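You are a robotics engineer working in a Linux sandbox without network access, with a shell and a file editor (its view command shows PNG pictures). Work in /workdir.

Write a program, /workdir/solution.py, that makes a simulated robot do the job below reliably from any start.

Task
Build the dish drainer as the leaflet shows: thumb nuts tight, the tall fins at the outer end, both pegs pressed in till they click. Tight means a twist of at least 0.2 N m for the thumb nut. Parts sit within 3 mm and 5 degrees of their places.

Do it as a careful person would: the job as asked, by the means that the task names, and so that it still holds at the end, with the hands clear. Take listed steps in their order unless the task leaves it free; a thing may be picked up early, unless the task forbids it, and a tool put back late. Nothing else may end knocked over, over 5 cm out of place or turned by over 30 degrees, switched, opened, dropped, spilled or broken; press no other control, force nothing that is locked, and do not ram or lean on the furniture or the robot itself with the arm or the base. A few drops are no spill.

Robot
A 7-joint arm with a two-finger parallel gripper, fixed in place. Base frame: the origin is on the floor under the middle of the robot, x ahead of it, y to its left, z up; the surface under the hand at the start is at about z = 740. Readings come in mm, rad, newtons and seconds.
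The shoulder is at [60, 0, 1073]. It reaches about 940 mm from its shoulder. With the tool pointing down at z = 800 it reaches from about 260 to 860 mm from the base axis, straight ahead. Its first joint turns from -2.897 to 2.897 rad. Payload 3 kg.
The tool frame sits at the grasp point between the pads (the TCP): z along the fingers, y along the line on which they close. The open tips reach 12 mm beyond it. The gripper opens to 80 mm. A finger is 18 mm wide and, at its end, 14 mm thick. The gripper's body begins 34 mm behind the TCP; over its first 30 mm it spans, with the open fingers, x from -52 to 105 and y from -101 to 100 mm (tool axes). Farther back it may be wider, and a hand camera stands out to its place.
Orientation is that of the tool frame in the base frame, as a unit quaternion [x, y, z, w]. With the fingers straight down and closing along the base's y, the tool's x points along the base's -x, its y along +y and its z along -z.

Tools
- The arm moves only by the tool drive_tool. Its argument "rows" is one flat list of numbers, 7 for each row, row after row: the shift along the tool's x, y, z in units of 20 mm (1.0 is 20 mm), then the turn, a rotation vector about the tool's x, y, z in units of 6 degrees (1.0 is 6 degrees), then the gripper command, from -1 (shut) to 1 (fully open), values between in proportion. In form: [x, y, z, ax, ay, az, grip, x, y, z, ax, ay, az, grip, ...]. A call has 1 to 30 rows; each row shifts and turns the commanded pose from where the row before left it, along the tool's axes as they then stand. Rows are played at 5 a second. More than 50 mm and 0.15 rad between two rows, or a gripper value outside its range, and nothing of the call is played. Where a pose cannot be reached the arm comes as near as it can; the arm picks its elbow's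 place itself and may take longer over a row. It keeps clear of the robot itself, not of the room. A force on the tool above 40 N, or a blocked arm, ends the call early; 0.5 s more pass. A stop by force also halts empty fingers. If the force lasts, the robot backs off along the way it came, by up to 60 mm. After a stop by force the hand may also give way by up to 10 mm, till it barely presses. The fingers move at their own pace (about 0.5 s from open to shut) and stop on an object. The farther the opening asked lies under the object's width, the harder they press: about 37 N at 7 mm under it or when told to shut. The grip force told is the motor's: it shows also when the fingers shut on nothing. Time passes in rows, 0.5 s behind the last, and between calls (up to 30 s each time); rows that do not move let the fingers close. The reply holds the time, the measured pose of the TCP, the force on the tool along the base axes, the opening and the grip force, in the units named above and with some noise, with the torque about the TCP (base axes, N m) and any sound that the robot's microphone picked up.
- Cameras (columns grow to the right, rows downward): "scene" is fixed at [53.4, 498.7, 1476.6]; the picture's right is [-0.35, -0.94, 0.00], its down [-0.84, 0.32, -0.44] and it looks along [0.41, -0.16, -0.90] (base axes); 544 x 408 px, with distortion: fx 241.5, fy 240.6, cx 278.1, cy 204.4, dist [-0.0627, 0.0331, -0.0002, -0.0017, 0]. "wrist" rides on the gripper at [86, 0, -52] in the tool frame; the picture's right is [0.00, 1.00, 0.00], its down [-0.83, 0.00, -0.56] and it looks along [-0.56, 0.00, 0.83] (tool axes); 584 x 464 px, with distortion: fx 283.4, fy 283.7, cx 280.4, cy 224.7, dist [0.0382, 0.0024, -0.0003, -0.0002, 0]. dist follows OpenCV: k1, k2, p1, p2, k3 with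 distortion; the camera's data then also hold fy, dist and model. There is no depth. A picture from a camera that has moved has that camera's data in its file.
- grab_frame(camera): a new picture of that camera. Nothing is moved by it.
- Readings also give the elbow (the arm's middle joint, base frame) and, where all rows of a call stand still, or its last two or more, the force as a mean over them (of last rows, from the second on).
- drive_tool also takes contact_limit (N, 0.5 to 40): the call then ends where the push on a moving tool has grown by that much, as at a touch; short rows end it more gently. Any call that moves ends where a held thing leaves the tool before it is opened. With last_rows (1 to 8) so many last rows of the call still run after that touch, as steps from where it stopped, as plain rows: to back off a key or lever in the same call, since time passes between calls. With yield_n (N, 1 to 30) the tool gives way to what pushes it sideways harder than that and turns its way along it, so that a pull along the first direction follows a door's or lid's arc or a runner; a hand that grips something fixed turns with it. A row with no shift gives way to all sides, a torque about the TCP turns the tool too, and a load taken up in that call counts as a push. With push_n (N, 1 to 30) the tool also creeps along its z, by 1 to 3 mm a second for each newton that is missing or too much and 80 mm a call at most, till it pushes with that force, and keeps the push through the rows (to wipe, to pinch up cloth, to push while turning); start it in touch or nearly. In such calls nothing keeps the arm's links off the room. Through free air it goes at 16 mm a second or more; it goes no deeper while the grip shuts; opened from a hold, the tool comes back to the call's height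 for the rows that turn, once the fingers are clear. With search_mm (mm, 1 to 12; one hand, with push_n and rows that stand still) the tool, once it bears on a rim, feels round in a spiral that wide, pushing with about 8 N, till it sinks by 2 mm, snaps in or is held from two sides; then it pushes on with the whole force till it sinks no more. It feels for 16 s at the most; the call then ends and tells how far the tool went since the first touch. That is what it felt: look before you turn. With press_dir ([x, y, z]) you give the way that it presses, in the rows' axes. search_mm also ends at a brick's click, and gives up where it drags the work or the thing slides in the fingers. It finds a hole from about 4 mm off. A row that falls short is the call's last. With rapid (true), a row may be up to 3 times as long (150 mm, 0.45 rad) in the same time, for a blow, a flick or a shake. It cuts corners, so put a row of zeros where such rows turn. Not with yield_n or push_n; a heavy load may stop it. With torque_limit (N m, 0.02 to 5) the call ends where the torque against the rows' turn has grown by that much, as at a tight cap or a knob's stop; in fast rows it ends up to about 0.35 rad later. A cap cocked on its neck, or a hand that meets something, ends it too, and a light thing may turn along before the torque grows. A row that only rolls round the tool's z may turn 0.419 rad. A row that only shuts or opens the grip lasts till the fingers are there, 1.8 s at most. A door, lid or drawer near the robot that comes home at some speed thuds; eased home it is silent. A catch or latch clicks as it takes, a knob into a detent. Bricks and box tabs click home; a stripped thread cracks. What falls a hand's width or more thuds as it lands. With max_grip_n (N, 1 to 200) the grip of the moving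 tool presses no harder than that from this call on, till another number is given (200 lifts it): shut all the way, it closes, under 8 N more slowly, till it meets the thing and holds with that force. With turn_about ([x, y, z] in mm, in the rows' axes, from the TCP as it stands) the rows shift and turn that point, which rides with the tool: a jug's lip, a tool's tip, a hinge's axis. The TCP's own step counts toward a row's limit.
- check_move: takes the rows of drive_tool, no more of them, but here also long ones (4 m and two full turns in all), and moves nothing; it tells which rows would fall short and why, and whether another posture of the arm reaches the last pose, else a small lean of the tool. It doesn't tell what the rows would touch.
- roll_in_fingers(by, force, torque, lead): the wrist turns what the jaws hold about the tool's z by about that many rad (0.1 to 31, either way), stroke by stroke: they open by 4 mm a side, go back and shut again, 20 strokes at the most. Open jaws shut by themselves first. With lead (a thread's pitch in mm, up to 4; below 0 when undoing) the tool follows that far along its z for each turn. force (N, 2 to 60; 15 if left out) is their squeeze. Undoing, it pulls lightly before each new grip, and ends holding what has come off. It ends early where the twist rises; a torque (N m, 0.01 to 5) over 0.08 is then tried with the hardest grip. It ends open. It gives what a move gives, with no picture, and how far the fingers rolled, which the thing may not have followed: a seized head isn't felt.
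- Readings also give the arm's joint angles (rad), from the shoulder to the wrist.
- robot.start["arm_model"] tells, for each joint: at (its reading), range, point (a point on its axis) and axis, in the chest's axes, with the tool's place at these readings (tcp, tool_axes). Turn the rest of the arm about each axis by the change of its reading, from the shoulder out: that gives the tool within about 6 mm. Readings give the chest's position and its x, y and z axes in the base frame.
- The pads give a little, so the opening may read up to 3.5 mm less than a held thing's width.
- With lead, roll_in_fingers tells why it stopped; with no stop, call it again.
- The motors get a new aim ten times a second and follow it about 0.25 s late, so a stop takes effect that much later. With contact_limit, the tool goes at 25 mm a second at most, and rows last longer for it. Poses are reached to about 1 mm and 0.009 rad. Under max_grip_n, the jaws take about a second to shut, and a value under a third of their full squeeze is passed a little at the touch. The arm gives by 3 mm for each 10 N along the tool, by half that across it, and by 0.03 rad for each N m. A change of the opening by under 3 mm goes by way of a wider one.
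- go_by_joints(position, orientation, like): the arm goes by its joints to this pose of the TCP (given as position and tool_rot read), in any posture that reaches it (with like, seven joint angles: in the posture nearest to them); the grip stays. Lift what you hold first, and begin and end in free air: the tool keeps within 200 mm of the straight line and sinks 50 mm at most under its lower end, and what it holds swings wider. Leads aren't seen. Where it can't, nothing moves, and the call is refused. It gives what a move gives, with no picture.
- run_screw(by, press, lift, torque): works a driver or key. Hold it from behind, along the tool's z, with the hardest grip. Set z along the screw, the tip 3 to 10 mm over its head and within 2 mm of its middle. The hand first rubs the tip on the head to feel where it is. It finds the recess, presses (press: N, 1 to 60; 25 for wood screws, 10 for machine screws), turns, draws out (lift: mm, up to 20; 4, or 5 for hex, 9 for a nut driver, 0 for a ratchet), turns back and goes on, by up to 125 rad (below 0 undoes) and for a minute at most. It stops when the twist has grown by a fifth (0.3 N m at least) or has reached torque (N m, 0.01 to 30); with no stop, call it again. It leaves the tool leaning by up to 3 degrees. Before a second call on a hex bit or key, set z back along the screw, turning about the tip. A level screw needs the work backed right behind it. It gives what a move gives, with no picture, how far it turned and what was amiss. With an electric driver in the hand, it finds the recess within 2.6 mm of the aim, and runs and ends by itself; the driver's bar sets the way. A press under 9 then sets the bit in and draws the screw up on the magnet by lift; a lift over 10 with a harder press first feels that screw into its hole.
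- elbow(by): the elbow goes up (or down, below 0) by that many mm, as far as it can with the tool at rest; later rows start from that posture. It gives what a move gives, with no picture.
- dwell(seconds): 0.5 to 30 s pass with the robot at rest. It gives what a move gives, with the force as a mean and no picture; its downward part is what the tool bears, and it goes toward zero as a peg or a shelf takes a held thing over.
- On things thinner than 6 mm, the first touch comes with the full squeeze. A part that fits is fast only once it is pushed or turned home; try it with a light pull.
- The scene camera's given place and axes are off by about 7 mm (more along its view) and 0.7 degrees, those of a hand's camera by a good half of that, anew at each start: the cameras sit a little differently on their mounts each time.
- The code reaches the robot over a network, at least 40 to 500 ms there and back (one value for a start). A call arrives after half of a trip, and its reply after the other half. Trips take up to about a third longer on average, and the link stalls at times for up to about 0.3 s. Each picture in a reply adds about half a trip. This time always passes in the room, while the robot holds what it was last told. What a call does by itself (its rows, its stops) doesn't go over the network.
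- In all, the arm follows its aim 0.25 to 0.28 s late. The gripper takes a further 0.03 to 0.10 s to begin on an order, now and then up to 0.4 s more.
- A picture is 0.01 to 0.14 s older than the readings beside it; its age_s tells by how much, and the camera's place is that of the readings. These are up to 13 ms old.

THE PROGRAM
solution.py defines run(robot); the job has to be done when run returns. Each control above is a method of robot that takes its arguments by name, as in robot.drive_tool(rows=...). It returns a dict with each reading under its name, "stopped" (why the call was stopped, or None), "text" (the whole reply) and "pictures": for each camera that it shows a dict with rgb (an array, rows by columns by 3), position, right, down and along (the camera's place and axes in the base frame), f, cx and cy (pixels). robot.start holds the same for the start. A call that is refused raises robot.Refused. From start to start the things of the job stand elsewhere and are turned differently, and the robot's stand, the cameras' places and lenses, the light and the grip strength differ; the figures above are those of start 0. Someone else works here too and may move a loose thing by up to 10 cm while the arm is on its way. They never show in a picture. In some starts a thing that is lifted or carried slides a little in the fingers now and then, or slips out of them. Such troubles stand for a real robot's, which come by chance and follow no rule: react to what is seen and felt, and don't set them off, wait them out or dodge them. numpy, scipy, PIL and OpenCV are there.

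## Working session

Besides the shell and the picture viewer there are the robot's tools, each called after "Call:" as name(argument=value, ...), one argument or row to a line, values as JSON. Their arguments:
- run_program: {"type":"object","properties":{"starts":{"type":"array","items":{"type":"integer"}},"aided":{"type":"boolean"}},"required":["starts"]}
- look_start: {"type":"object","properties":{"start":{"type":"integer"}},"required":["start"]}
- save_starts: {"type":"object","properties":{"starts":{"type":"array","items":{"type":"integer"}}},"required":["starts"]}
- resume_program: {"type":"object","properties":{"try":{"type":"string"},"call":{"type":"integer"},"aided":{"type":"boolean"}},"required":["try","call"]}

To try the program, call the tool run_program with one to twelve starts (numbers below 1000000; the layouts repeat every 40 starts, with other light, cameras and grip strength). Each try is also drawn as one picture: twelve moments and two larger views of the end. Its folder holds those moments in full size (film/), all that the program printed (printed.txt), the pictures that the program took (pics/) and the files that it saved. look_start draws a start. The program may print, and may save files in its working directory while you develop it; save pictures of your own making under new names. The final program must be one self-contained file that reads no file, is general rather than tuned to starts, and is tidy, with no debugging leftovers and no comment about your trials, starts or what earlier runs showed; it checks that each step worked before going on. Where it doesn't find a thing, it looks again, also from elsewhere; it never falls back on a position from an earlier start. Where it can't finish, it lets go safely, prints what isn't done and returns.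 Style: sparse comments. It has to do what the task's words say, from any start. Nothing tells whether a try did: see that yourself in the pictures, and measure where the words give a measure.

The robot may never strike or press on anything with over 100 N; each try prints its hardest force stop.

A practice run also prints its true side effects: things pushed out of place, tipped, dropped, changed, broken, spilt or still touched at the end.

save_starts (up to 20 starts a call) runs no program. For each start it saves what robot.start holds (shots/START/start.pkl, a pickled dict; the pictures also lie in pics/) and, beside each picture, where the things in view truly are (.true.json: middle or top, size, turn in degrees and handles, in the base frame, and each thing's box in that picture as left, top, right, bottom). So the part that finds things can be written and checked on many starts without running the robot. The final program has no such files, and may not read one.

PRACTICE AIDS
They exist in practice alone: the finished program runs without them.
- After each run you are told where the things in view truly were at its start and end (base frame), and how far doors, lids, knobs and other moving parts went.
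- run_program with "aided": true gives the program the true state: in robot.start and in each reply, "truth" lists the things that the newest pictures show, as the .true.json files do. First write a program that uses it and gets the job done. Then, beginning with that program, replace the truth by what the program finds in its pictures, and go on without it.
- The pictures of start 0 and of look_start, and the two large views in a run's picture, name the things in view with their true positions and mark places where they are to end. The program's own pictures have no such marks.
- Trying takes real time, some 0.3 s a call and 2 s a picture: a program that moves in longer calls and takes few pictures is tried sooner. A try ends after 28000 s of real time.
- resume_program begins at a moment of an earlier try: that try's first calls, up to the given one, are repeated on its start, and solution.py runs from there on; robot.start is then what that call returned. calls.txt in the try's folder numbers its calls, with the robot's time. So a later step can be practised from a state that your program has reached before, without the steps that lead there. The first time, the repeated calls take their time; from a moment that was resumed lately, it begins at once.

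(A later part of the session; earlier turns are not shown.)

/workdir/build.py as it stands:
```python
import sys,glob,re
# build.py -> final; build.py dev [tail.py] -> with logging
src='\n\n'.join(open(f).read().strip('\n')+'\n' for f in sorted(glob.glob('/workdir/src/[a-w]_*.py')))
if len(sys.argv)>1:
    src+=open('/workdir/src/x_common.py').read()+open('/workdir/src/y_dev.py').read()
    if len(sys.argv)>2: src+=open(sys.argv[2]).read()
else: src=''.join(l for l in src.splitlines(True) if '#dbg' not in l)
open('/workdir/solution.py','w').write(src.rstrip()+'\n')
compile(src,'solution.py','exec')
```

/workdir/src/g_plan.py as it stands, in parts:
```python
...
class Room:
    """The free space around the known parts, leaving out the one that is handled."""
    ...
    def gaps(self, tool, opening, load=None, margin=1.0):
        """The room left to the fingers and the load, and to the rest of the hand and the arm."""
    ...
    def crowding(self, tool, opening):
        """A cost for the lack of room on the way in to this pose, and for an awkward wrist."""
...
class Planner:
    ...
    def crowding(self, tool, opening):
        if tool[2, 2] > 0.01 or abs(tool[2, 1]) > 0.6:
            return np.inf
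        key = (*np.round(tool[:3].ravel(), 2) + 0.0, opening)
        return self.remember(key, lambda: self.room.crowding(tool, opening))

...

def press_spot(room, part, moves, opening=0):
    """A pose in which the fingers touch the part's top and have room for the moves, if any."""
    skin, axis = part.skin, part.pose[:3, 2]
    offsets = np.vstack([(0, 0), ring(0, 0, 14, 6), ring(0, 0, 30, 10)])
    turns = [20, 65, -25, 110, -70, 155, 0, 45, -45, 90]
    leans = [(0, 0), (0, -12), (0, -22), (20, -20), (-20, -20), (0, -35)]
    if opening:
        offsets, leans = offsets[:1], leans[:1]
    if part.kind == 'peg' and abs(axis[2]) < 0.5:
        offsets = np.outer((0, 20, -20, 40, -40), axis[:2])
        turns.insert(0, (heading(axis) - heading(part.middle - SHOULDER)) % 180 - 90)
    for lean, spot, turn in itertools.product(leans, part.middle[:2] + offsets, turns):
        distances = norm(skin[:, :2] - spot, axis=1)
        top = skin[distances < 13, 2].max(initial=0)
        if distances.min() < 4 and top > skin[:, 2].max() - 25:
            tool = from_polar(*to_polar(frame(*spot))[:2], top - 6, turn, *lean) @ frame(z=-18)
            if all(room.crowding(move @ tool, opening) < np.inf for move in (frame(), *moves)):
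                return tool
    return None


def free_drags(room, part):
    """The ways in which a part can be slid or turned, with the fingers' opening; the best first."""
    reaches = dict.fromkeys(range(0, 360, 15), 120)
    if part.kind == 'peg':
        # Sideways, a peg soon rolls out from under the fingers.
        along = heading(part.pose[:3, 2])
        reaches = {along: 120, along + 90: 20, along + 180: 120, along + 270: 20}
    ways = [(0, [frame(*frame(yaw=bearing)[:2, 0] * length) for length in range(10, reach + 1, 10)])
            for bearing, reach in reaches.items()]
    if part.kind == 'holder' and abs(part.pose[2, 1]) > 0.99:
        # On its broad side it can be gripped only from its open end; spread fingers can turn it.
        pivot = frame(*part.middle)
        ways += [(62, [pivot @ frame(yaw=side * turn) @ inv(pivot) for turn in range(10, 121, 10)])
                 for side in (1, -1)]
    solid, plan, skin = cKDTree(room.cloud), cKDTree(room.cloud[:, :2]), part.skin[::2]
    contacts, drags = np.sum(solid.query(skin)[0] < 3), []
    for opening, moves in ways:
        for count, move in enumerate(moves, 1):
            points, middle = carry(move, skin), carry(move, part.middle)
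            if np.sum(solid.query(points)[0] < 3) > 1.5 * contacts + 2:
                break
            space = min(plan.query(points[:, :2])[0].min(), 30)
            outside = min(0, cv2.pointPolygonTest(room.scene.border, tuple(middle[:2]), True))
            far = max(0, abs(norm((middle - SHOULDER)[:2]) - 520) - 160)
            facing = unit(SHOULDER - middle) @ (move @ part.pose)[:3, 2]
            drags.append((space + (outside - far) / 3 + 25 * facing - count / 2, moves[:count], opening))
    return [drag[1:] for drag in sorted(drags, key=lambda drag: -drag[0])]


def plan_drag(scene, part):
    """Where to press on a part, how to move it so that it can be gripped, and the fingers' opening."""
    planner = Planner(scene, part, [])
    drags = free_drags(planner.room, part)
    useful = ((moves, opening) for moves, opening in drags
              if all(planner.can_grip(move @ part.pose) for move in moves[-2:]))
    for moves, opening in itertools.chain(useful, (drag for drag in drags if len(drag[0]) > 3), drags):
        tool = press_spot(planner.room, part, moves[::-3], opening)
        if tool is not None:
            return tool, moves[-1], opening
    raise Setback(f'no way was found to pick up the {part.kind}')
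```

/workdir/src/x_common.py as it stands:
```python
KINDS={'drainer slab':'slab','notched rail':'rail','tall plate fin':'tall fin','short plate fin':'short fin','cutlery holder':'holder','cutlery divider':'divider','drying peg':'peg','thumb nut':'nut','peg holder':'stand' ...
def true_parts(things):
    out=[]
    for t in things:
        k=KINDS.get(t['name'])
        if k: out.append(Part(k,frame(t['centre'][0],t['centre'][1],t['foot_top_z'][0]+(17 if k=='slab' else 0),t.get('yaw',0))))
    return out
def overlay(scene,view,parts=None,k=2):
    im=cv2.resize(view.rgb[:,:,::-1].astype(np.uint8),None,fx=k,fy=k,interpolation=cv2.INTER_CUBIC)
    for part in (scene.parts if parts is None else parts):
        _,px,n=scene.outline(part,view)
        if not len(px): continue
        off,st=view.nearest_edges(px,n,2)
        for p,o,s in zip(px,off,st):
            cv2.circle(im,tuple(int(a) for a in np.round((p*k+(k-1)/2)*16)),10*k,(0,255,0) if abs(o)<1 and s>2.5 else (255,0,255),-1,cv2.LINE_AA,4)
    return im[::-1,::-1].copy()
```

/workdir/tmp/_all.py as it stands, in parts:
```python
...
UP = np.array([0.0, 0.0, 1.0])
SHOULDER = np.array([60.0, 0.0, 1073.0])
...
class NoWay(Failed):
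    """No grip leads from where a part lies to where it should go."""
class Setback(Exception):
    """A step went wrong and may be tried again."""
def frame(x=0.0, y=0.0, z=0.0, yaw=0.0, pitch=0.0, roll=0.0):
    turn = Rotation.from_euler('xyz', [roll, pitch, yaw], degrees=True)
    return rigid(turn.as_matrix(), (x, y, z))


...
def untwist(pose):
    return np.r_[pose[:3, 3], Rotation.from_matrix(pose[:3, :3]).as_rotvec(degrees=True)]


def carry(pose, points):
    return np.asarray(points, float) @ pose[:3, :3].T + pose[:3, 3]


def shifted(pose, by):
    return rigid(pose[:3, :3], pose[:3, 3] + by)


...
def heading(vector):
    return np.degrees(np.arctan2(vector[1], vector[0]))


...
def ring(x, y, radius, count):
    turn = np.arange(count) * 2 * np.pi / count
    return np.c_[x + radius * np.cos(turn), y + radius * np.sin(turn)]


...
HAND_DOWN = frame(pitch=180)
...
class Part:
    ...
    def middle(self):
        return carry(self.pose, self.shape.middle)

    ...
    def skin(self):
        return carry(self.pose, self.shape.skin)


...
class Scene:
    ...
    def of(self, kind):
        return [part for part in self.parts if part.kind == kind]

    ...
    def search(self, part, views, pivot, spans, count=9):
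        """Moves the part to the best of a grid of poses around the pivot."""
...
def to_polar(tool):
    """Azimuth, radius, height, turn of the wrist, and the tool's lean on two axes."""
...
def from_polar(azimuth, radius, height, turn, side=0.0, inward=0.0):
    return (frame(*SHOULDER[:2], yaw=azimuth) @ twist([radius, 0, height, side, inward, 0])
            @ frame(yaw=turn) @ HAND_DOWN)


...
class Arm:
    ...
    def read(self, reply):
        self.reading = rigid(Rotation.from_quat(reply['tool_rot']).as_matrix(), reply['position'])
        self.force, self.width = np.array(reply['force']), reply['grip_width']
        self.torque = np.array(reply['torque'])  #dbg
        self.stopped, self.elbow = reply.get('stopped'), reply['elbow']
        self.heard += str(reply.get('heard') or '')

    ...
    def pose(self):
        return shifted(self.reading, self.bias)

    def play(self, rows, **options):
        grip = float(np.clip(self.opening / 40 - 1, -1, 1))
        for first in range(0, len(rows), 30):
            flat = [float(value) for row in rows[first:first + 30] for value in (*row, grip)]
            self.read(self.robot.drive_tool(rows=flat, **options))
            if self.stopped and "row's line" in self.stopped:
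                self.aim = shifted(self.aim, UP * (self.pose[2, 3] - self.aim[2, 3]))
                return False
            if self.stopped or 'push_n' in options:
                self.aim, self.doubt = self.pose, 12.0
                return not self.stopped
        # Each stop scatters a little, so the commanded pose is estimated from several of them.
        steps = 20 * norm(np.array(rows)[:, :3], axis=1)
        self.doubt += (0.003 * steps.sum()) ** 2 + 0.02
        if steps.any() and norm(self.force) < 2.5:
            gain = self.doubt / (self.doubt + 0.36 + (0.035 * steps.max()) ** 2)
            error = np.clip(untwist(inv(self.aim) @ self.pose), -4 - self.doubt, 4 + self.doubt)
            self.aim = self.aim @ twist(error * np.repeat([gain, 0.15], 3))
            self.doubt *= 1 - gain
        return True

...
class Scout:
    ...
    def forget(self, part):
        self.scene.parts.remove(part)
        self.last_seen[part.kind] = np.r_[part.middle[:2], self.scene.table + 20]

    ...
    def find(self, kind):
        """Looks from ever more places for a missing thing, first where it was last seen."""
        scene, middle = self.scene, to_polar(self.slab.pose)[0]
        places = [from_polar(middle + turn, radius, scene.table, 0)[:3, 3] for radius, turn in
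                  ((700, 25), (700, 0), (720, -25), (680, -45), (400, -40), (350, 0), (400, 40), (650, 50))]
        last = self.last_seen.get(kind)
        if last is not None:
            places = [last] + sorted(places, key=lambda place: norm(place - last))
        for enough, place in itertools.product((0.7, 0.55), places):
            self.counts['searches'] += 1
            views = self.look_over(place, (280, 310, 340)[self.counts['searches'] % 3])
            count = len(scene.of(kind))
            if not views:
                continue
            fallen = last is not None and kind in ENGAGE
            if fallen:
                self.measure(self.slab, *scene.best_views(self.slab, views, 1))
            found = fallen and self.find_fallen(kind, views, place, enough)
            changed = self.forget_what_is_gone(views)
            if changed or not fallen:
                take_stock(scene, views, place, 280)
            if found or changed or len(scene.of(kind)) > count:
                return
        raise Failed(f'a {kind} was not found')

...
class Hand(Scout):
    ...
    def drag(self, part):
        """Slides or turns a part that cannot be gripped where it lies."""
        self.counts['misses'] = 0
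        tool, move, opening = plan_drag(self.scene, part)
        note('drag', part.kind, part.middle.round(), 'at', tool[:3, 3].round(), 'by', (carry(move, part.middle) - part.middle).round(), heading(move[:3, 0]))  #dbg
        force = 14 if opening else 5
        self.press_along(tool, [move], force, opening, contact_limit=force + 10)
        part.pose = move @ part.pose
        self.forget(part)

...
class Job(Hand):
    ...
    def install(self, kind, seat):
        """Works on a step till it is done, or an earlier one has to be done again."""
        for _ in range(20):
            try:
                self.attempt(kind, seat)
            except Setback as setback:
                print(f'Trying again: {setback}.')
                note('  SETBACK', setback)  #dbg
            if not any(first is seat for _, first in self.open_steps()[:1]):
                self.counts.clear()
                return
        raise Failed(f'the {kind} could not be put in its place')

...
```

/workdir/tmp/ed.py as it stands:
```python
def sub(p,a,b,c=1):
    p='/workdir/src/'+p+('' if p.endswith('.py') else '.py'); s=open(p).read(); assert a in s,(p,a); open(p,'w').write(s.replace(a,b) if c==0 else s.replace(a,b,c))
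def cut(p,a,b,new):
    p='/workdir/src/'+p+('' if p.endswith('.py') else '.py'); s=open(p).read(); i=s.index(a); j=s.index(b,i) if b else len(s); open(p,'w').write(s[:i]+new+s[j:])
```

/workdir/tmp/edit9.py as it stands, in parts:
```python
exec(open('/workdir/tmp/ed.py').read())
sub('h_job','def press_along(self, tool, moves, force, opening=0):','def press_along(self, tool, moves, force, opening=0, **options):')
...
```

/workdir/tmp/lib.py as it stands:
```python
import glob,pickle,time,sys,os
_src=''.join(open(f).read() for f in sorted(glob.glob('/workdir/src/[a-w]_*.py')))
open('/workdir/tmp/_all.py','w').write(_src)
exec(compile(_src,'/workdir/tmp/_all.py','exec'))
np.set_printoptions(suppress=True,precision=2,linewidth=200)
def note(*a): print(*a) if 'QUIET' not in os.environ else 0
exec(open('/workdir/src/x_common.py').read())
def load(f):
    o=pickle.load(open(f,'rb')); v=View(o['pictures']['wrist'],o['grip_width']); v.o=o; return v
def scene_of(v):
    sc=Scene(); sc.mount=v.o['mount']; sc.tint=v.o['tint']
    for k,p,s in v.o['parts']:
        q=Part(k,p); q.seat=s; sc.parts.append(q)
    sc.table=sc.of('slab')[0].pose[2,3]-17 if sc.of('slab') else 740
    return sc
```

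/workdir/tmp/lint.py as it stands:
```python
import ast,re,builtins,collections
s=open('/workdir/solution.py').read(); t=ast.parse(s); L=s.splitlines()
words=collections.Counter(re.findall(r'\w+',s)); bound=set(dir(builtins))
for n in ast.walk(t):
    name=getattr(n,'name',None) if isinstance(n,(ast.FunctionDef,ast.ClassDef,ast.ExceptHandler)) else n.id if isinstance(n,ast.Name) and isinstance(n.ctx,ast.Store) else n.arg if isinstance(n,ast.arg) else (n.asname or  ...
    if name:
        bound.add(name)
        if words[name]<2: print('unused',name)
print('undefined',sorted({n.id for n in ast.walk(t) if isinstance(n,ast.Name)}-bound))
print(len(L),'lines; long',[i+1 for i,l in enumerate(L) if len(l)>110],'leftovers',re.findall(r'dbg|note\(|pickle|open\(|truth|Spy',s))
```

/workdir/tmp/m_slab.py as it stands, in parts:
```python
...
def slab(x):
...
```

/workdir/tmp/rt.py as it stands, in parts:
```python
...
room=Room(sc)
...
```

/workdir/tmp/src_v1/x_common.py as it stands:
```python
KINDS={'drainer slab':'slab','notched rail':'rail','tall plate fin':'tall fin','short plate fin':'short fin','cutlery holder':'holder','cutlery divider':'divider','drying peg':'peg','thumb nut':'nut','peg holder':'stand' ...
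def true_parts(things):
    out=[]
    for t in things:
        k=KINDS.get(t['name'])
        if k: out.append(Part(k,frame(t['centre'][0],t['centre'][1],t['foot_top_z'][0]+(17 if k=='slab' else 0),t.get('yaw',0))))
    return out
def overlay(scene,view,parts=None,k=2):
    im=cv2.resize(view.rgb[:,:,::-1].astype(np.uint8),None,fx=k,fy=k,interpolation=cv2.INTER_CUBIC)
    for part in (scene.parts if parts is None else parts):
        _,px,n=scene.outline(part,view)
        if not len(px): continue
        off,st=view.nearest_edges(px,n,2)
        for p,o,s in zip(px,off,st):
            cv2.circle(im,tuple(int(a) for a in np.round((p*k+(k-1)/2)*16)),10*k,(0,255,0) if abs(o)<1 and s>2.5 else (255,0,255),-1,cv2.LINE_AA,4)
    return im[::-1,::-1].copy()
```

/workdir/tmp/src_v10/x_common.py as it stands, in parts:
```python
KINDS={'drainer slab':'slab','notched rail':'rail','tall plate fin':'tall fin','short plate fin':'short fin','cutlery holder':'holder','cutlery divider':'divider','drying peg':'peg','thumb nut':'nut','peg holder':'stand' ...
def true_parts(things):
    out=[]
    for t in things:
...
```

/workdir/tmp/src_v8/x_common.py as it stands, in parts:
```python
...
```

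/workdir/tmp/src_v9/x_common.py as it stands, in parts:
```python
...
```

```bash
cd /workdir; for d in runs/043*; do echo $d $(ls $d/*.pkl | wc -l) $(ls -ltr --time-style=+%H:%M $d/*.pkl | awk '{print $6}' | sed -n '1p;$p'); done; for s in 228 224 226; do echo == $s; awk '/TEST laid/{f=1} f' runs/043_start$s/log.txt | grep -v "\[p[0-9]*\]$" | grep -v "press \|elbow\|  slab \[" | cut -c1-130 | head -42; done
```

```text
runs/043_start224 180 14:38 15:00
runs/043_start226 147 14:38 15:00
runs/043_start228 68 14:38 14:50
runs/043_start230 75 14:38 15:44
runs/043_start231 29 14:38 14:43
runs/043_start235 22 14:38 14:42
== 228
 190 TEST laid [593.1 304.3 815.6]
 198   fallen peg [593. 303. 765.] up [-10.  -0.   0.] 0.65 0.52
 215   fallen peg [592. 303. 766.] up [-10.   0.   0.] 0.71 0.63
 230 drag peg [592. 303. 766.] at [599. 284. 784.] by [ 39. -46.   0.] 0.0
 253   touch True [ 0.2 -0.7  0.9] [ 0.1 -1.   0.7]
 257   dragged [ 40.8 -45.9  -2.8] [-2.4  2.   3.4] None
 270   fallen peg [623. 284. 766.] up [-10.   0.   0.] 0.63 0.49
 286   fallen peg [622. 284. 766.] up [-10.    0.    0.3] 0.72 0.65
 302 drag peg [622. 284. 766.] at [642. 250. 783.] by [ 32. -38.   0.] 0.0
 320   touch True [0.3 0.8 1.7] [-0.9 -0.6  1. ]
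 323   dragged [ 33.3 -37.1  -2. ] [-0.4 -0.2  0.3] None
 335   fallen peg [637. 253. 764.] up [-10.   0.   0.] 0.78 0.64
 352   fallen peg [637. 254. 765.] up [-10.   0.   0.] 0.86 0.78
 367 drag peg [637. 254. 765.] at [598. 263. 783.] by [107. -54.   0.] 0.0
 382   touch True [0.6 0.  1.8] [-0.5 -0.2  0.4]
 384   dragged [ 28.6 -13.   -1.2] [-2.1 -0.6  1.5] stopped in row 10: the force on the tool changed by as much as was asked; the 
 391   travel None [-77.6  37.2   0.9]
 402   fallen peg [660. 250. 764.] up [-10.  -0.  -0.] 0.73 0.61
 418   fallen peg [660. 249. 765.] up [-10.   0.   0.] 0.85 0.76
 418 plan 1
 418 pick peg [659.7 249.3 764.8] w 15 at [-9.  0. 32.] tool [136.  27.   6.] cost 4
 430   seen 0.81 [ 0.   0.  -1.4  0.   0.  -0. ]
 435   seen 0.80 [ 0.1 -0.1  0.9  0.   0.   0. ]
 440   width 13.8 [0.4 0.4 0.9] [ 0.3  0.9  0.5  0.  -0.   0.2] None
 443   lifted True 13.8 [-0.2 -0.4 -0.2]
 443   to None [594.  36. 749.] up [-1.  0.  0.] tool [144.  14.  19.]
 448   in hand 0.82 0.76 0.72 0.76 0.62 [ 0.2  0.1  0.2 -0.3 -0.3  0.2]
 455   down [ 0.6  0.2 -0.6] [ 1.1 -0.7  0.1] in row 11: the force on the tool
 459 pick peg [540.3  67.5 748.5] w 15 at [-7.  0. 92.] tool [-40.  -0.  -0.] cost 2
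 467   seen 0.88 [ 0.  -1.6 -0.3  0.1 -0.   0. ]
 472   seen 0.87 [ 0.   0.3 -0.1  0.  -0.  -0. ]
 476   width 13.6 [0.7 0.  0.7] [ 0.6 -0.4  0.2 -0.  -0.1 -0.1] None
 479   lifted True 13.6 [-0.4 -0.8 -0.8]
 479   to slab [567. 296. 751.] up [0. 0. 1.] tool [-123.   76.  -49.]
 485   in hand 0.89 0.90 0.84 0.87 0.78 [-0.3  0.  -0.3 -0.   1.1  0.2]
 492   down [0.  0.4 3.4] [ 0.  -0.4  1.1] in row 13: the force on the tool
 503   HEARD snap
 508   sits peg [-0.7  0.8  0.3 -0.1  0.1 -0. ] 1.00
 508 pick peg [764.2  38.4 808.4] w 16.8 at [  0.   0. 112.] tool [19.  0. -0.] cost 0
 514   seen 0.98 [ 0.5  0.2 -0.  -0.  -0.   0. ]
 516   seen 0.97 [-0.1  0.1 -0.   0.  -0.   0. ]
 521   width 15.9 [-0.4 -0.2 -0.3] [-0.6 -0.8 -0.3  0.1 -0.1 -0. ] None
== 224
 191 TEST laid [505.6 347.7 815.6]
 199   fallen peg [506. 348. 764.] up [-10.  -0.   0.] 0.54 0.43
 215   fallen peg [506. 348. 764.] up [-10.  -0.   0.] 0.65 0.56
 230   fallen peg [506. 348. 765.] up [-10.  -0.   0.] 0.79 0.58
 244   fallen peg [506. 348. 763.] up [-10.   0.  -0.] 0.66 0.60
 258   fallen peg [494. 336. 780.] up [-9.7  0.   2.5] 0.71 0.46
 274   fallen peg [507. 347. 770.] up [-9.9  0.  -1.4] 0.56 0.53
 290   fallen peg [527. 329. 792.] up [-9.9  0.  -1.1] 0.46 0.22
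 304   fallen peg [503. 346. 764.] up [-10.    0.   -0.7] 0.57 0.48
 319   fallen peg [ 489. -123.  784.] up [-7.   0.   7.1] 0.44 0.22
 336   fallen peg [ 521. -149.  774.] up [-8.9  0.   4.5] 0.36 0.19
 354   fallen peg [149. 730. 825.] up [-9.8  0.   1.8] 0.16 0.06
 373   fallen peg [ 756. -114.  778.] up [-7.9  0.   6.2] 0.33 0.18
 392   fallen peg [-104.  420.  779.] up [-7.8  0.   6.2] 0.42 0.22
 407   fallen peg [-139.  441.  780.] up [-7.6  0.   6.5] 0.33 0.17
 420   fallen peg [-203.  651.  798.] up [-8.5  0.   5.2] 0.36 0.19
 438   fallen peg [506. 348. 765.] up [-10.   0.   0.] 0.58 0.46
 454   fallen peg [506. 348. 766.] up [-10.  -0.   0.] 0.63 0.54
 469 drag peg [506. 348. 766.] at [486. 358. 784.] by [ 7. -7.  0.] 0.0
 494   touch True [-1.3 -0.6  0.9] [ 0.6 -1.3  2.1]
 496   dragged [ 5.6 -6.5  0.5] [-2.8  1.5  4.6] None
 506   fallen peg [510. 339. 765.] up [-10.    0.    0.5] 0.64 0.52
 521   fallen peg [513. 343. 765.] up [-10.    0.    0.4] 0.62 0.56
 537   fallen peg [513. 342. 762.] up [-10.    0.    0.5] 0.82 0.45
 550   fallen peg [514. 342. 770.] up [-9.9  0.  -1.4] 0.55 0.50
 565   fallen peg [533. 324. 792.] up [-9.9  0.  -1.1] 0.35 0.18
 579   fallen peg [484. 334. 791.] up [-7.7  0.  -6.4] 0.54 0.37
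 595   fallen peg [513. 343. 766.] up [-10.  -0.   0.] 0.54 0.47
 609   fallen peg [488. -88. 748.] up [-10.   0.  -0.] 0.41 0.21
 624   fallen peg [ 498. -112.  753.] up [-10.    0.   -0.9] 0.35 0.16
 638   fallen peg [ 757. -126.  782.] up [-8.6  0.   5.1] 0.38 0.20
 670   fallen peg [-70. 441. 763.] up [-9.7  0.  -2.5] 0.39 0.20
 684   fallen peg [-193.  643.  793.] up [-7.4  0.   6.7] 0.36 0.18
 703   fallen peg [510. 339. 764.] up [-10.    0.    0.6] 0.63 0.51
 719   fallen peg [513. 343. 765.] up [-10.  -0.   0.] 0.59 0.52
 733 drag peg [513. 343. 765.] at [479. 366. 784.] by [ 15. -14.   0.] 0.0
 767   touch True [-0.1  1.4  1.5] [0.1 0.  1.5]
 769   dragged [ 14.3 -11.3   0.8] [-1.1  0.3  4.2] None
 779   fallen peg [529. 333. 765.] up [-10.  -0.   0.] 0.60 0.47
 795   fallen peg [528. 332. 767.] up [-10.    0.    0.5] 0.63 0.49
 810   fallen peg [530. 334. 778.] up [-9.7  0.  -2.5] 0.57 0.29
 825   fallen peg [529. 331. 770.] up [-9.9  0.   1.7] 0.55 0.49
== 226
 199 TEST laid [468.4 380.6 800.7]
 211   fallen peg [468. 381. 765.] up [-10.   0.   0.] 0.69 0.59
 229   fallen peg [468. 381. 765.] up [-10.  -0.   0.] 0.74 0.66
 246 drag peg [468. 381. 765.] at [440. 408. 784.] by [ 6. -8.  0.] 0.0
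 283   touch True [0.6 0.2 1.2] [-0.5 -0.1 -0.2]
 285   dragged [ 6.  -6.6  0. ] [-1.5  1.2  3.1] None
 298   fallen peg [470. 375. 764.] up [-10.    0.    0.6] 0.62 0.52
 316   fallen peg [474. 377. 772.] up [-9.8  0.  -1.9] 0.60 0.60
 333   fallen peg [473. 378. 765.] up [-10.  -0.   0.] 0.90 0.49
 350   fallen peg [474. 378. 764.] up [-10.   0.   0.] 0.73 0.64
 366 drag peg [474. 378. 764.] at [445. 405. 783.] by [ 6. -8.  0.] 0.0
 402   touch True [-0.4  0.8  2.4] [0.2 0.1 0. ]
 404   dragged [ 6.  -6.1  1.8] [-1.6  2.5  5. ] None
 418   fallen peg [481. 372. 764.] up [-10.   0.   0.] 0.67 0.52
 436   fallen peg [480. 372. 764.] up [-10.  -0.   0.] 0.74 0.67
 453 drag peg [480. 372. 764.] at [499. 336. 782.] by [ 42. -56.   0.] 0.0
 474   touch True [-1.7 -0.1  0.5] [-0.7 -0.4  0.7]
 478   dragged [ 43.7 -53.9  -9.9] [-0.1  0.4  0.3] None
 493   fallen peg [484. 371. 764.] up [-10.  -0.  -0.] 0.65 0.53
 511   fallen peg [483. 370. 765.] up [-10.    0.    0.3] 0.76 0.69
 527 drag peg [483. 370. 765.] at [502. 334. 782.] by [ 37. -47.   0.] 0.0
 543   touch True [-0.6 -0.7  1.1] [ 0.  -0.4  0.8]
 547   dragged [ 39.4 -45.6  -4.1] [-0.2  0.5 -0.2] None
 564   fallen peg [485. 371. 764.] up [-10.  -0.  -0.] 0.79 0.54
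 580   fallen peg [484. 371. 767.] up [-10.    0.    0.4] 0.77 0.67
 596 drag peg [484. 371. 767.] at [453. 397. 788.] by [-8. -6.  0.] 0.0
 641   touch True [ 1.   0.9 -2.2] [ 0.  -0.8  1.4]
 643   dragged [-5.9 -4.4 -4.3] [-0.5 -0.6  4.9] None
 658   fallen peg [469. 373. 796.] up [-8.3  0.  -5.5] 0.56 0.39
 675   fallen peg [469. 374. 793.] up [-8.4  0.  -5.4] 0.49 0.36
 691   fallen peg [480. 369. 765.] up [-10.   0.   0.] 0.87 0.58
 709   fallen peg [481. 369. 764.] up [-10.  -0.   0.] 0.74 0.65
 725 drag peg [481. 369. 764.] at [450. 395. 783.] by [ 7. -8.  0.] 0.0
 760   touch True [-0.6 -1.1  2.2] [-0.3 -0.6  0.9]
 761   dragged [ 6.2 -7.   1.3] [-2.8  2.6  4.6] None
 775   fallen peg [485. 361. 764.] up [-10.   0.   0.] 0.63 0.55
 793   fallen peg [485. 361. 765.] up [-10.   0.  -0.] 0.63 0.58
 809   fallen peg [484. 361. 765.] up [-10.  -0.   0.] 0.86 0.50
 827   fallen peg [485. 361. 764.] up [-10.  -0.   0.] 0.60 0.54
 845   fallen peg [494. 353. 777.] up [-10.   0.  -0.] 0.65 0.32
 861   fallen peg [485. 361. 765.] up [-10.   0.   0.] 0.61 0.55
 875   fallen peg [443. 356. 792.] up [-8.7  0.  -4.9] 0.51 0.33
```

```bash
cd /workdir; grep -h "dragged" runs/043_start228/log.txt | tail -1 | cut -c50-260; python3 - <<'E'
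exec(open('/workdir/tmp/ed.py').read())
sub('f_arm', """            if self.stopped and "row's line" in self.stopped:
                self.aim = shifted(self.aim, UP * (self.pose[2, 3] - self.aim[2, 3]))
                return False
""", """            if self.stopped and "row's line" in self.stopped:
                # After a touch on the way straight down, only the height of the aim has changed.
                self.aim = shifted(self.aim, UP * (self.pose[2, 3] - self.aim[2, 3]))
                if norm(untwist(inv(self.aim) @ self.pose)) < 3.5:
                    return False
""")
sub('g_plan', """        along = heading(part.pose[:3, 2])
        reaches = {along: 120, along + 90: 20, along + 180: 120, along + 270: 20}
""", """        reaches = {heading(part.pose[:3, 2]) + back + turn: reach for back in (0, 180)
                   for turn, reach in ((0, 120), (8, 80), (-8, 80), (90, 20))}
""")
sub('g_plan', """        offsets = np.outer((0, 20, -20, 40, -40), axis[:2])
""", """        offsets = np.outer((-30, -50, -10, 10), axis[:2]) * (1 if axis @ moves[0][:3, 3] > 0 else -1)
""")
sub('g_plan', """    raise Setback(f'no way was found to pick up the {part.kind}')
""", """    raise NoWay(f'no way was found to pick up the {part.kind}')
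""")
sub('h_job', """            except Setback as setback:
                print(f'Trying again: {setback}.')
""", """            except (Setback, NoWay) as setback:
                self.counts['dead ends'] += isinstance(setback, NoWay)
                if self.counts['dead ends'] > 2:
                    raise
                print(f'Trying again: {setback}.')
""")
sub('h_job', """        self.counts['misses'] = 0
        tool, move, opening = plan_drag(self.scene, part)
""", """        self.counts['misses'] = 0
        try:
            tool, move, opening = plan_drag(self.scene, part)
        except NoWay:
            self.forget(part)
            raise
""")
sub('h_job', """itertools.product((0.7, 0.55), places)""", """itertools.product((0.6 if kind == 'peg' else 0.7, 0.55), places)""")
E
cat > tmp/t1.py <<'E'
exec(open('/workdir/tmp/lib.py').read())
import re
for d in sys.argv[1:]:
    L=open(d+'/log.txt').read().splitlines()
    s0=scene_of(load(sorted(glob.glob(d+'/p*.pkl'))[12]))
    n=0
    for i,l in enumerate(L):
        if ' drag peg' in l and n<3:
            n+=1
            p=[m for m in L[:i] if '[p' in m][-1]; v=load(d+'/'+re.search(r'p\d{4}',p).group()+'.pkl'); sc=scene_of(v)
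            sc.border=cv2.convexHull(np.float32(np.vstack([p.skin[:,:2] for p in s0.parts])))
            peg=[p for p in sc.of('peg') if abs(p.pose[2,2])<0.7][0]; slab=sc.of('slab')[0]; I=inv(slab.pose)
            t=time.time()
            try: tool,move,op=plan_drag(sc,peg)
            except NoWay: print('noway',time.time()-t); continue
            print(d[-3:],'%.0fs'%(time.time()-t),'peg',carry(I,peg.middle).round(),round(heading((I@peg.pose)[:3,2])),'at',(I@tool)[:3,3].round(),'z',(I@tool)[:3,2],'by',(I[:3,:3]@move[:3,3]).round())
E
(OMP_NUM_THREADS=1 timeout 200 python3 tmp/t1.py runs/043_start224 runs/042_start228 > tmp/a.txt 2>&1 & OMP_NUM_THREADS=1 timeout 200 python3 tmp/t1.py runs/043_start226 runs/043_start228 > tmp/b.txt 2>&1; wait); cat tmp/a.txt tmp/b.txt; grep -v "\[p[0-9]*\]$" runs/043_start235/log.txt | tail -32 | head -14 | cut -c1-140
```

```text
5] stopped in row 10: the force on the tool changed by as much as was asked; the commanded pose now lies on the row's line, as far along as the tool got
224 13s peg [ 90. -12.   8.] -178 at [ 59. -19.  27.] z [ 0.03  0.37 -0.93] by [10.  2. -0.]
224 40s peg [ 99. -10.   8.] -178 at [ 49. -18.  27.] z [ 0.02  0.37 -0.93] by [10.  2. -0.]
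224 4s peg [119.  -7.  12.] -179 at [133. -14.  32.] z [-0.27  0.39 -0.88] by [40.  0. -0.]
228 30s peg [101.  -6.   9.] 179 at [ 69. -16.  27.] z [ 0.1   0.56 -0.82] by [39. -7.  0.]
228 13s peg [109. -17.  10.] 175 at [117. -24.  31.] z [ 0.09  0.36 -0.93] by [ 49. -11.   0.]
226 41s peg [ 93. -10.   8.] 176 at [ 63. -15.  27.] z [-0.03  0.37 -0.93] by [10.  1. -0.]
226 31s peg [98. -8.  7.] 176 at [ 69. -12.  26.] z [-0.03  0.37 -0.93] by [10. -2. -0.]
226 38s peg [107.  -7.   7.] 176 at [ 77. -11.  26.] z [-0.02  0.37 -0.93] by [ -1. -10.  -0.]
228 15s peg [ 98. -19.   8.] 178 at [ 73. -25.  27.] z [-0.27  0.39 -0.88] by [49. -9. -0.]
228 4s peg [132.  -9.   9.] 178 at [146. -17.  26.] z [-0.23  0.42 -0.88] by [49. -9. -0.]
228 0s peg [164. -19.   8.] -159 at [122. -44.  26.] z [-0.24  0.41 -0.88] by [112.  44.  -0.]
 100   slab [ 0.2 -0.4  0.1] 0.93 178
 111   caught 0.88 0.58 0.49 0.70 0.70 0.55
 111   sits holder [ 0.  -0.1  0.2  0.2 -0.  -0.1] 0.88
 111 pick divider [ 521.1 -156.7  809.4] w 5 at [ 0.  0. 94.] tool [ 7.  0. -0.] cost 0
 115   seen 0.92 [-0.3 -1.  -0.  -0.  -0.   1. ]
 118   seen 0.85 [ 0.   0.1  0.   0.  -0.  -0.6]
 122   width 4.6 [0.5 0.  0.5] [-1.2 -0.1  0.2  0.   0.2 -0.2] None
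 125   to slab [623.  12. 761.] up [0. 0. 1.] tool [-3.  0.  0.]
 128   in hand 0.97 0.94 0.86 0.88 0.82 [-0.   0.2  0.1 -0.  -0.5  0.1]
 128   slab [-0.3  0.1  0.1] 0.98 114
 141   down [-0.7  0.1  0.7] [0.3 0.  0.8] in row 13: the force on the tool
 145   slab [-0.1  0.   0.1] 0.78 112
 145   sits divider [-0.1  0.2  0.  -0.  -0.   0. ] 0.88
 145 pick peg [ 509.6 -211.2  808.5] w 16.8 at [ -9.   0. 112.] tool [164.  19.  63.] cost 5
```

```bash
cd /workdir; python3 - <<'E'
exec(open('/workdir/tmp/ed.py').read())
cut('g_plan', "def press_spot(", "def free_drags(", '''def press_spot(room, part, moves, opening=0):
    """A pose in which the fingers touch the part's top and have room for the moves, if any."""
    skin, axis = part.skin, part.pose[:3, 2]
    offsets = [(0, 0)] if opening else np.vstack([(0, 0), ring(0, 0, 14, 6), ring(0, 0, 30, 10)])
    turns = (20, 65, -25, 110, -70, 155, 0, 45, -45, 90)
    leans = [0] if opening else [0, -22, 22]
    if part.kind == 'peg' and abs(axis[2]) < 0.5:
        offsets = np.outer((-30, -50, -10, 10), axis[:2]) * (1 if axis @ moves[0][:3, 3] > 0 else -1)
        along = (heading(axis) - heading(part.middle - SHOULDER)) % 180 - 90
        turns, leans = along + np.array([0, 180, 15, -15, 45, -45, 90]), [0, -15, 15, -25, 25, -33, 33]
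    for lean, spot, turn in itertools.product(leans, part.middle[:2] + offsets, turns):
        distances = norm(skin[:, :2] - spot, axis=1)
        top = skin[distances < 13, 2].max(initial=0)
        if distances.min() < 4 and top > skin[:, 2].max() - 25:
            tool = from_polar(*to_polar(frame(*spot))[:2], top - 6, turn) @ frame(pitch=lean) @ frame(z=-18)
            if all(room.crowding(move @ tool, opening) < np.inf for move in (frame(), *moves)):
                return tool
    return None


''')
E
(OMP_NUM_THREADS=1 timeout 150 python3 tmp/t1.py runs/043_start224 runs/042_start228 > tmp/a.txt 2>&1 & OMP_NUM_THREADS=1 timeout 150 python3 tmp/t1.py runs/043_start226 runs/043_start228 > tmp/b.txt 2>&1; wait); cat tmp/a.txt tmp/b.txt; tail -22 runs/043_start235/log.txt | head -5 | cut -c1-140; grep -n "def is_gone" -A22 src/e_find.py
```

```text
noway 16.200422048568726
224 45s peg [ 99. -10.   8.] -178 at [151. -16.  26.] z [-0.09  0.41 -0.91] by [-10.  -2.   0.]
224 3s peg [119.  -7.  12.] -179 at [131. -17.  31.] z [-0.14  0.53 -0.84] by [40.  0. -0.]
228 13s peg [101.  -6.   9.] 179 at [113. -16.  25.] z [-0.12  0.53 -0.84] by [70. -2.  0.]
228 12s peg [109. -17.  10.] 175 at [101. -24.  28.] z [-0.08  0.41 -0.91] by [ 49. -11.   0.]
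226 43s peg [ 93. -10.   8.] 176 at [148. -22.  24.] z [-0.32  0.44 -0.84] by [ 1. 10.  0.]
226 35s peg [98. -8.  7.] 176 at [149. -20.  25.] z [-0.04  0.42 -0.91] by [-10.   1.   0.]
226 30s peg [107.  -7.   7.] 176 at [157. -18.  25.] z [-0.04  0.42 -0.91] by [-40.  -3.   0.]
228 15s peg [ 98. -19.   8.] 178 at [ 90. -26.  26.] z [-0.1   0.41 -0.91] by [49. -9. -0.]
228 4s peg [132.  -9.   9.] 178 at [105. -17.  28.] z [-0.14  0.53 -0.84] by [49. -9. -0.]
228 0s peg [164. -19.   8.] -159 at [138. -34.  27.] z [-0.1   0.24 -0.97] by [112.  44.  -0.]
 145   slab [-0.1  0.   0.1] 0.78 112
 145   sits divider [-0.1  0.2  0.  -0.  -0.   0. ] 0.88
 145 pick peg [ 509.6 -211.2  808.5] w 16.8 at [ -9.   0. 112.] tool [164.  19.  63.] cost 5
 153   [p0066]
 153   GONE nut [379.7 450.4 748.3]
206:def is_gone(scene, part, views, strict):
207-    """Whether the pictures show the part's place well, and the part is not there."""
208-    views = scene.best_views(part, views, 2)
209-    if all(scene.in_sight(part.skin[::3], view, part).mean() < 0.15 for view in views):
210-        return False
211-    # A long part that has been slid along itself still matches by half.
212-    pose, enough = part.pose, 0.72 if strict and part.kind in ('rail', *FIN_HEIGHTS) else 0.4
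213-    if scene.likeness(part, views) > enough + 0.05:
214-        return False
215-    likeness = scene.refine(part, views)
216-    if likeness < 0.6:
217-        part.pose = pose
218-    return likeness < enough
219-
220-
221-def take_stock(scene, views, centre, reach):
222-    """Looks for the parts that are missing from the scene."""
223-    if scene.lacks('rack'):
224-        spot_fins(scene, views, centre, reach)
225-    ways_round = (0, 180) if scene.lacks('stand') else (0,)
226-    if scene.lacks('stand'):
227-        spot(scene, views, 'stand', centre, reach)
228-    for stand in scene.of('stand'):
```

```bash
cd /workdir; cat > tmp/t2.py <<'E'
exec(open('/workdir/tmp/lib.py').read())
import re
d=sys.argv[1]
L=open(d+'/log.txt').read().splitlines()
s0=scene_of(load(sorted(glob.glob(d+'/p*.pkl'))[12]))
i=[i for i,l in enumerate(L) if ' drag peg' in l][0]
p=[m for m in L[:i] if '[p' in m][-1]; v=load(d+'/'+re.search(r'p\d{4}',p).group()+'.pkl'); sc=scene_of(v)
sc.border=cv2.convexHull(np.float32(np.vstack([p.skin[:,:2] for p in s0.parts])))
peg=[p for p in sc.of('peg') if abs(p.pose[2,2])<0.7][0]; slab=sc.of('slab')[0]; I=inv(slab.pose)
room=Room(sc,peg)
print([tuple((I[:3,:3]@m[-1][:3,3]).round()[:2].astype(int).tolist()) for m,o in free_drags(room,peg)])
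for back in (0,180):
  for lean in (15,25,33,40):
    print(back,lean,[(x,np.round(room.gaps(slab.pose@frame(x,-12,9,90+back)@HAND_DOWN@frame(pitch=-lean if back==0 else lean)@frame(z=-18),0)).tolist()) for x in (40,70,100,130,160)])
E
(OMP_NUM_THREADS=1 python3 tmp/t2.py runs/043_start224 > tmp/a.txt 2>&1 & OMP_NUM_THREADS=1 python3 tmp/t2.py runs/043_start226 > tmp/b.txt 2>&1; wait); cat tmp/a.txt tmp/b.txt
```

```text
[(10, 2), (10, 0), (20, 1), (0, -10), (60, 2), (50, 1), (30, 1), (40, 1), (0, 10), (-10, 0), (-10, 1), (-20, -1)]
0 15 [(40, [4.0, -2.0]), (70, [12.0, -2.0]), (100, [12.0, -2.0]), (130, [12.0, -9.0]), (160, [12.0, 2.0])]
0 25 [(40, [-2.0, -4.0]), (70, [8.0, -4.0]), (100, [11.0, -2.0]), (130, [11.0, 3.0]), (160, [11.0, 10.0])]
0 33 [(40, [-99.0, -99.0]), (70, [-99.0, -99.0]), (100, [-99.0, -99.0]), (130, [-99.0, -99.0]), (160, [-99.0, -99.0])]
0 40 [(40, [-99.0, -99.0]), (70, [-99.0, -99.0]), (100, [-99.0, -99.0]), (130, [-99.0, -99.0]), (160, [-99.0, -99.0])]
180 15 [(40, [-99.0, -99.0]), (70, [-99.0, -99.0]), (100, [-99.0, -99.0]), (130, [-99.0, -99.0]), (160, [-99.0, -99.0])]
180 25 [(40, [-99.0, -99.0]), (70, [-99.0, -99.0]), (100, [-99.0, -99.0]), (130, [11.0, -7.0]), (160, [11.0, 11.0])]
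180 33 [(40, [-99.0, -99.0]), (70, [-99.0, -99.0]), (100, [-99.0, -99.0]), (130, [-99.0, -99.0]), (160, [-99.0, -99.0])]
180 40 [(40, [-99.0, -99.0]), (70, [-99.0, -99.0]), (100, [-99.0, -99.0]), (130, [-99.0, -99.0]), (160, [-99.0, -99.0])]
[(10, 1), (10, -1), (20, 1), (20, -2), (20, -4), (10, -2), (29, -6), (68, -15), (30, -2), (30, 2), (60, -5), (39, -9), (40, 3), (-1, -10), (1, 10), (50, -4), (49, -11), (40, -3), (60, 4), (59, -13), (50, 3), (78, -17), (-10, 1), (70, -5), (70, 4), (-2, -20), (-10, -1), (80, -6), (90, -7), (-10, 2), (100, -8), (120, -9), (110, -8), (-20, 2), (-20, -1), (-20, 4), (-30, 2), (-30, -2), (-29, 6)]
0 15 [(40, [4.0, -2.0]), (70, [12.0, -2.0]), (100, [12.0, -2.0]), (130, [12.0, -9.0]), (160, [12.0, 2.0])]
0 25 [(40, [-2.0, -4.0]), (70, [8.0, -4.0]), (100, [11.0, -1.0]), (130, [11.0, 3.0]), (160, [11.0, 10.0])]
0 33 [(40, [-99.0, -99.0]), (70, [-99.0, -99.0]), (100, [-99.0, -99.0]), (130, [-99.0, -99.0]), (160, [-99.0, -99.0])]
0 40 [(40, [-99.0, -99.0]), (70, [-99.0, -99.0]), (100, [-99.0, -99.0]), (130, [-99.0, -99.0]), (160, [-99.0, -99.0])]
180 15 [(40, [4.0, -2.0]), (70, [12.0, -2.0]), (100, [-99.0, -99.0]), (130, [-99.0, -99.0]), (160, [-99.0, -99.0])]
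180 25 [(40, [-99.0, -99.0]), (70, [-99.0, -99.0]), (100, [-99.0, -99.0]), (130, [-99.0, -99.0]), (160, [-99.0, -99.0])]
180 33 [(40, [-99.0, -99.0]), (70, [-99.0, -99.0]), (100, [-99.0, -99.0]), (130, [-99.0, -99.0]), (160, [-99.0, -99.0])]
180 40 [(40, [-99.0, -99.0]), (70, [-99.0, -99.0]), (100, [-99.0, -99.0]), (130, [-99.0, -99.0]), (160, [-99.0, -99.0])]
```

```bash
cd /workdir; python3 - <<'E'
exec(open('/workdir/tmp/ed.py').read())
sub('g_plan', """        offsets = np.outer((-30, -50, -10, 10), axis[:2]) * (1 if axis @ moves[0][:3, 3] > 0 else -1)
        along = (heading(axis) - heading(part.middle - SHOULDER)) % 180 - 90
        turns, leans = along + np.array([0, 180, 15, -15, 45, -45, 90]), [0, -15, 15, -25, 25, -33, 33]
""", """        offsets = np.outer((-35, -10, 15, 30, 42), axis[:2]) * (1 if axis @ moves[0][:3, 3] > 0 else -1)
        along = (heading(axis) - heading(part.middle - SHOULDER)) % 180 - 90
        turns, leans = along + np.array([0, 180, 15, -15, 45, -45, 90]), [0, -15, 15, -25, 25, -29, -34]
""")
sub('g_plan', """    turns = (20, 65, -25, 110, -70, 155, 0, 45, -45, 90)
    leans = [0] if opening else [0, -22, 22]
""", """    turns, leans = (20, 65, -25, 110, -70, 155, 0, 45, -45, 90), [0] if opening else [0, -22, 22]
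""")
E
cat > tmp/t3.py <<'E'
exec(open('/workdir/tmp/lib.py').read())
for d in ('runs/042_start233','runs/042_start232'):
    v=load(sorted(glob.glob(d+'/p*.pkl'))[-1]); sc=scene_of(v)
    for part in sc.parts:
        if part.kind in ('peg','short fin','tall fin'):
            tool=press_spot(Room(sc,part),part,[frame()]); print(part.kind,None if tool is None else ((tool[:3,3]-part.middle).round(),to_polar(tool)[3:].round()))
E
(OMP_NUM_THREADS=1 timeout 60 python3 -u tmp/t1.py runs/043_start226 > tmp/a.txt 2>&1 & OMP_NUM_THREADS=1 timeout 60 python3 tmp/t3.py > tmp/b.txt 2>&1; wait); cat tmp/a.txt tmp/b.txt; python3 build.py; python3 tmp/lint.py; cp -r src tmp/src_v11; grep -n "#" solution.py | cut -c1-140
```

```text
226 6s peg [ 93. -10.   8.] 176 at [122. -20.  25.] z [ 0.05  0.42 -0.91] by [ 68. -15.  -0.]
226 13s peg [98. -8.  7.] 176 at [141. -19.  25.] z [-0.05  0.42 -0.91] by [ 78. -17.  -0.]
226 6s peg [107.  -7.   7.] 176 at [150. -18.  25.] z [-0.05  0.42 -0.91] by [ 68. -15.  -0.]
short fin (array([ 0.,  0., 43.]), array([20.,  0., -0.]))
tall fin (array([-0.,  0., 60.]), array([20.,  0., -0.]))
tall fin (array([ 0.,  0., 60.]), array([20.,  0., -0.]))
short fin (array([ 0.,  0., 43.]), array([65.,  0., -0.]))
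short fin (array([-0.,  0., 43.]), array([20.,  0., -0.]))
tall fin (array([ 0.,  0., 60.]), array([20.,  0., -0.]))
peg (array([ 0., -0., 74.]), array([20.,  0., -0.]))
peg (array([ 0.,  0., 74.]), array([20.,  0., -0.]))
short fin (array([ 0.,  0., 43.]), array([65.,  0., -0.]))
tall fin (array([ 0.,  0., 60.]), array([20.,  0., -0.]))
tall fin (array([ 0.,  0., 60.]), array([20.,  0., -0.]))
short fin (array([ 0.,  0., 43.]), array([20.,  0., -0.]))
short fin (array([ 0., -0., 43.]), array([20.,  0., -0.]))
tall fin (array([ 0.,  0., 60.]), array([20.,  0., -0.]))
peg (array([ 0., -0., 74.]), array([20.,  0., -0.]))
peg (array([ 0.,  0., 74.]), array([20.,  0., -0.]))
unused run
undefined []
2257 lines; long [] leftovers []
322:# These stand loosely in a slot or a hole, and may lean there.
324:# Pitch and roll of the ways in which each part can lie.
328:# How far above its seat a part first meets the drainer.
410:# The last rows of a wrist picture may show the gripper's body.
470:# Ways to slip in the fingers: the sag, the spans to search, the play of the fit, and a penalty.
474:# Height, roll and pitch of the ways in which a part gets caught above its seat.
866:                # A short fin's outline lies partly on a tall one's, but not the other way round.
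903:    # A long part that has been slid along itself still matches by half.
1078:# The least and the most of the arm's stretch, the wrist's bend and the last joint's turn.
1163:                # After a touch on the way straight down, only the height of the aim has changed.
1170:        # Each stop scatters a little, so the commanded pose is estimated from several of them.
1456:        # A nut is too low to be turned a full quarter in one grip, and is left to tip the rest.
1560:        # Sideways, a peg soon rolls out from under the fingers.
1566:        # On its broad side it can be gripped only from its open end; spread fingers can turn it.
1854:        # A part that leans on something may stand askew in the fingers until it is lifted.
1917:            # A fin that went in leaning can stick so; the finger tips brush it upright.
1935:        # A hard touch on the rim would swing a peg in the fingers.
1978:            # The jaws centre it between them, but not along them.
2158:            # From one side alone, a part that is caught above its seat can look right.
```

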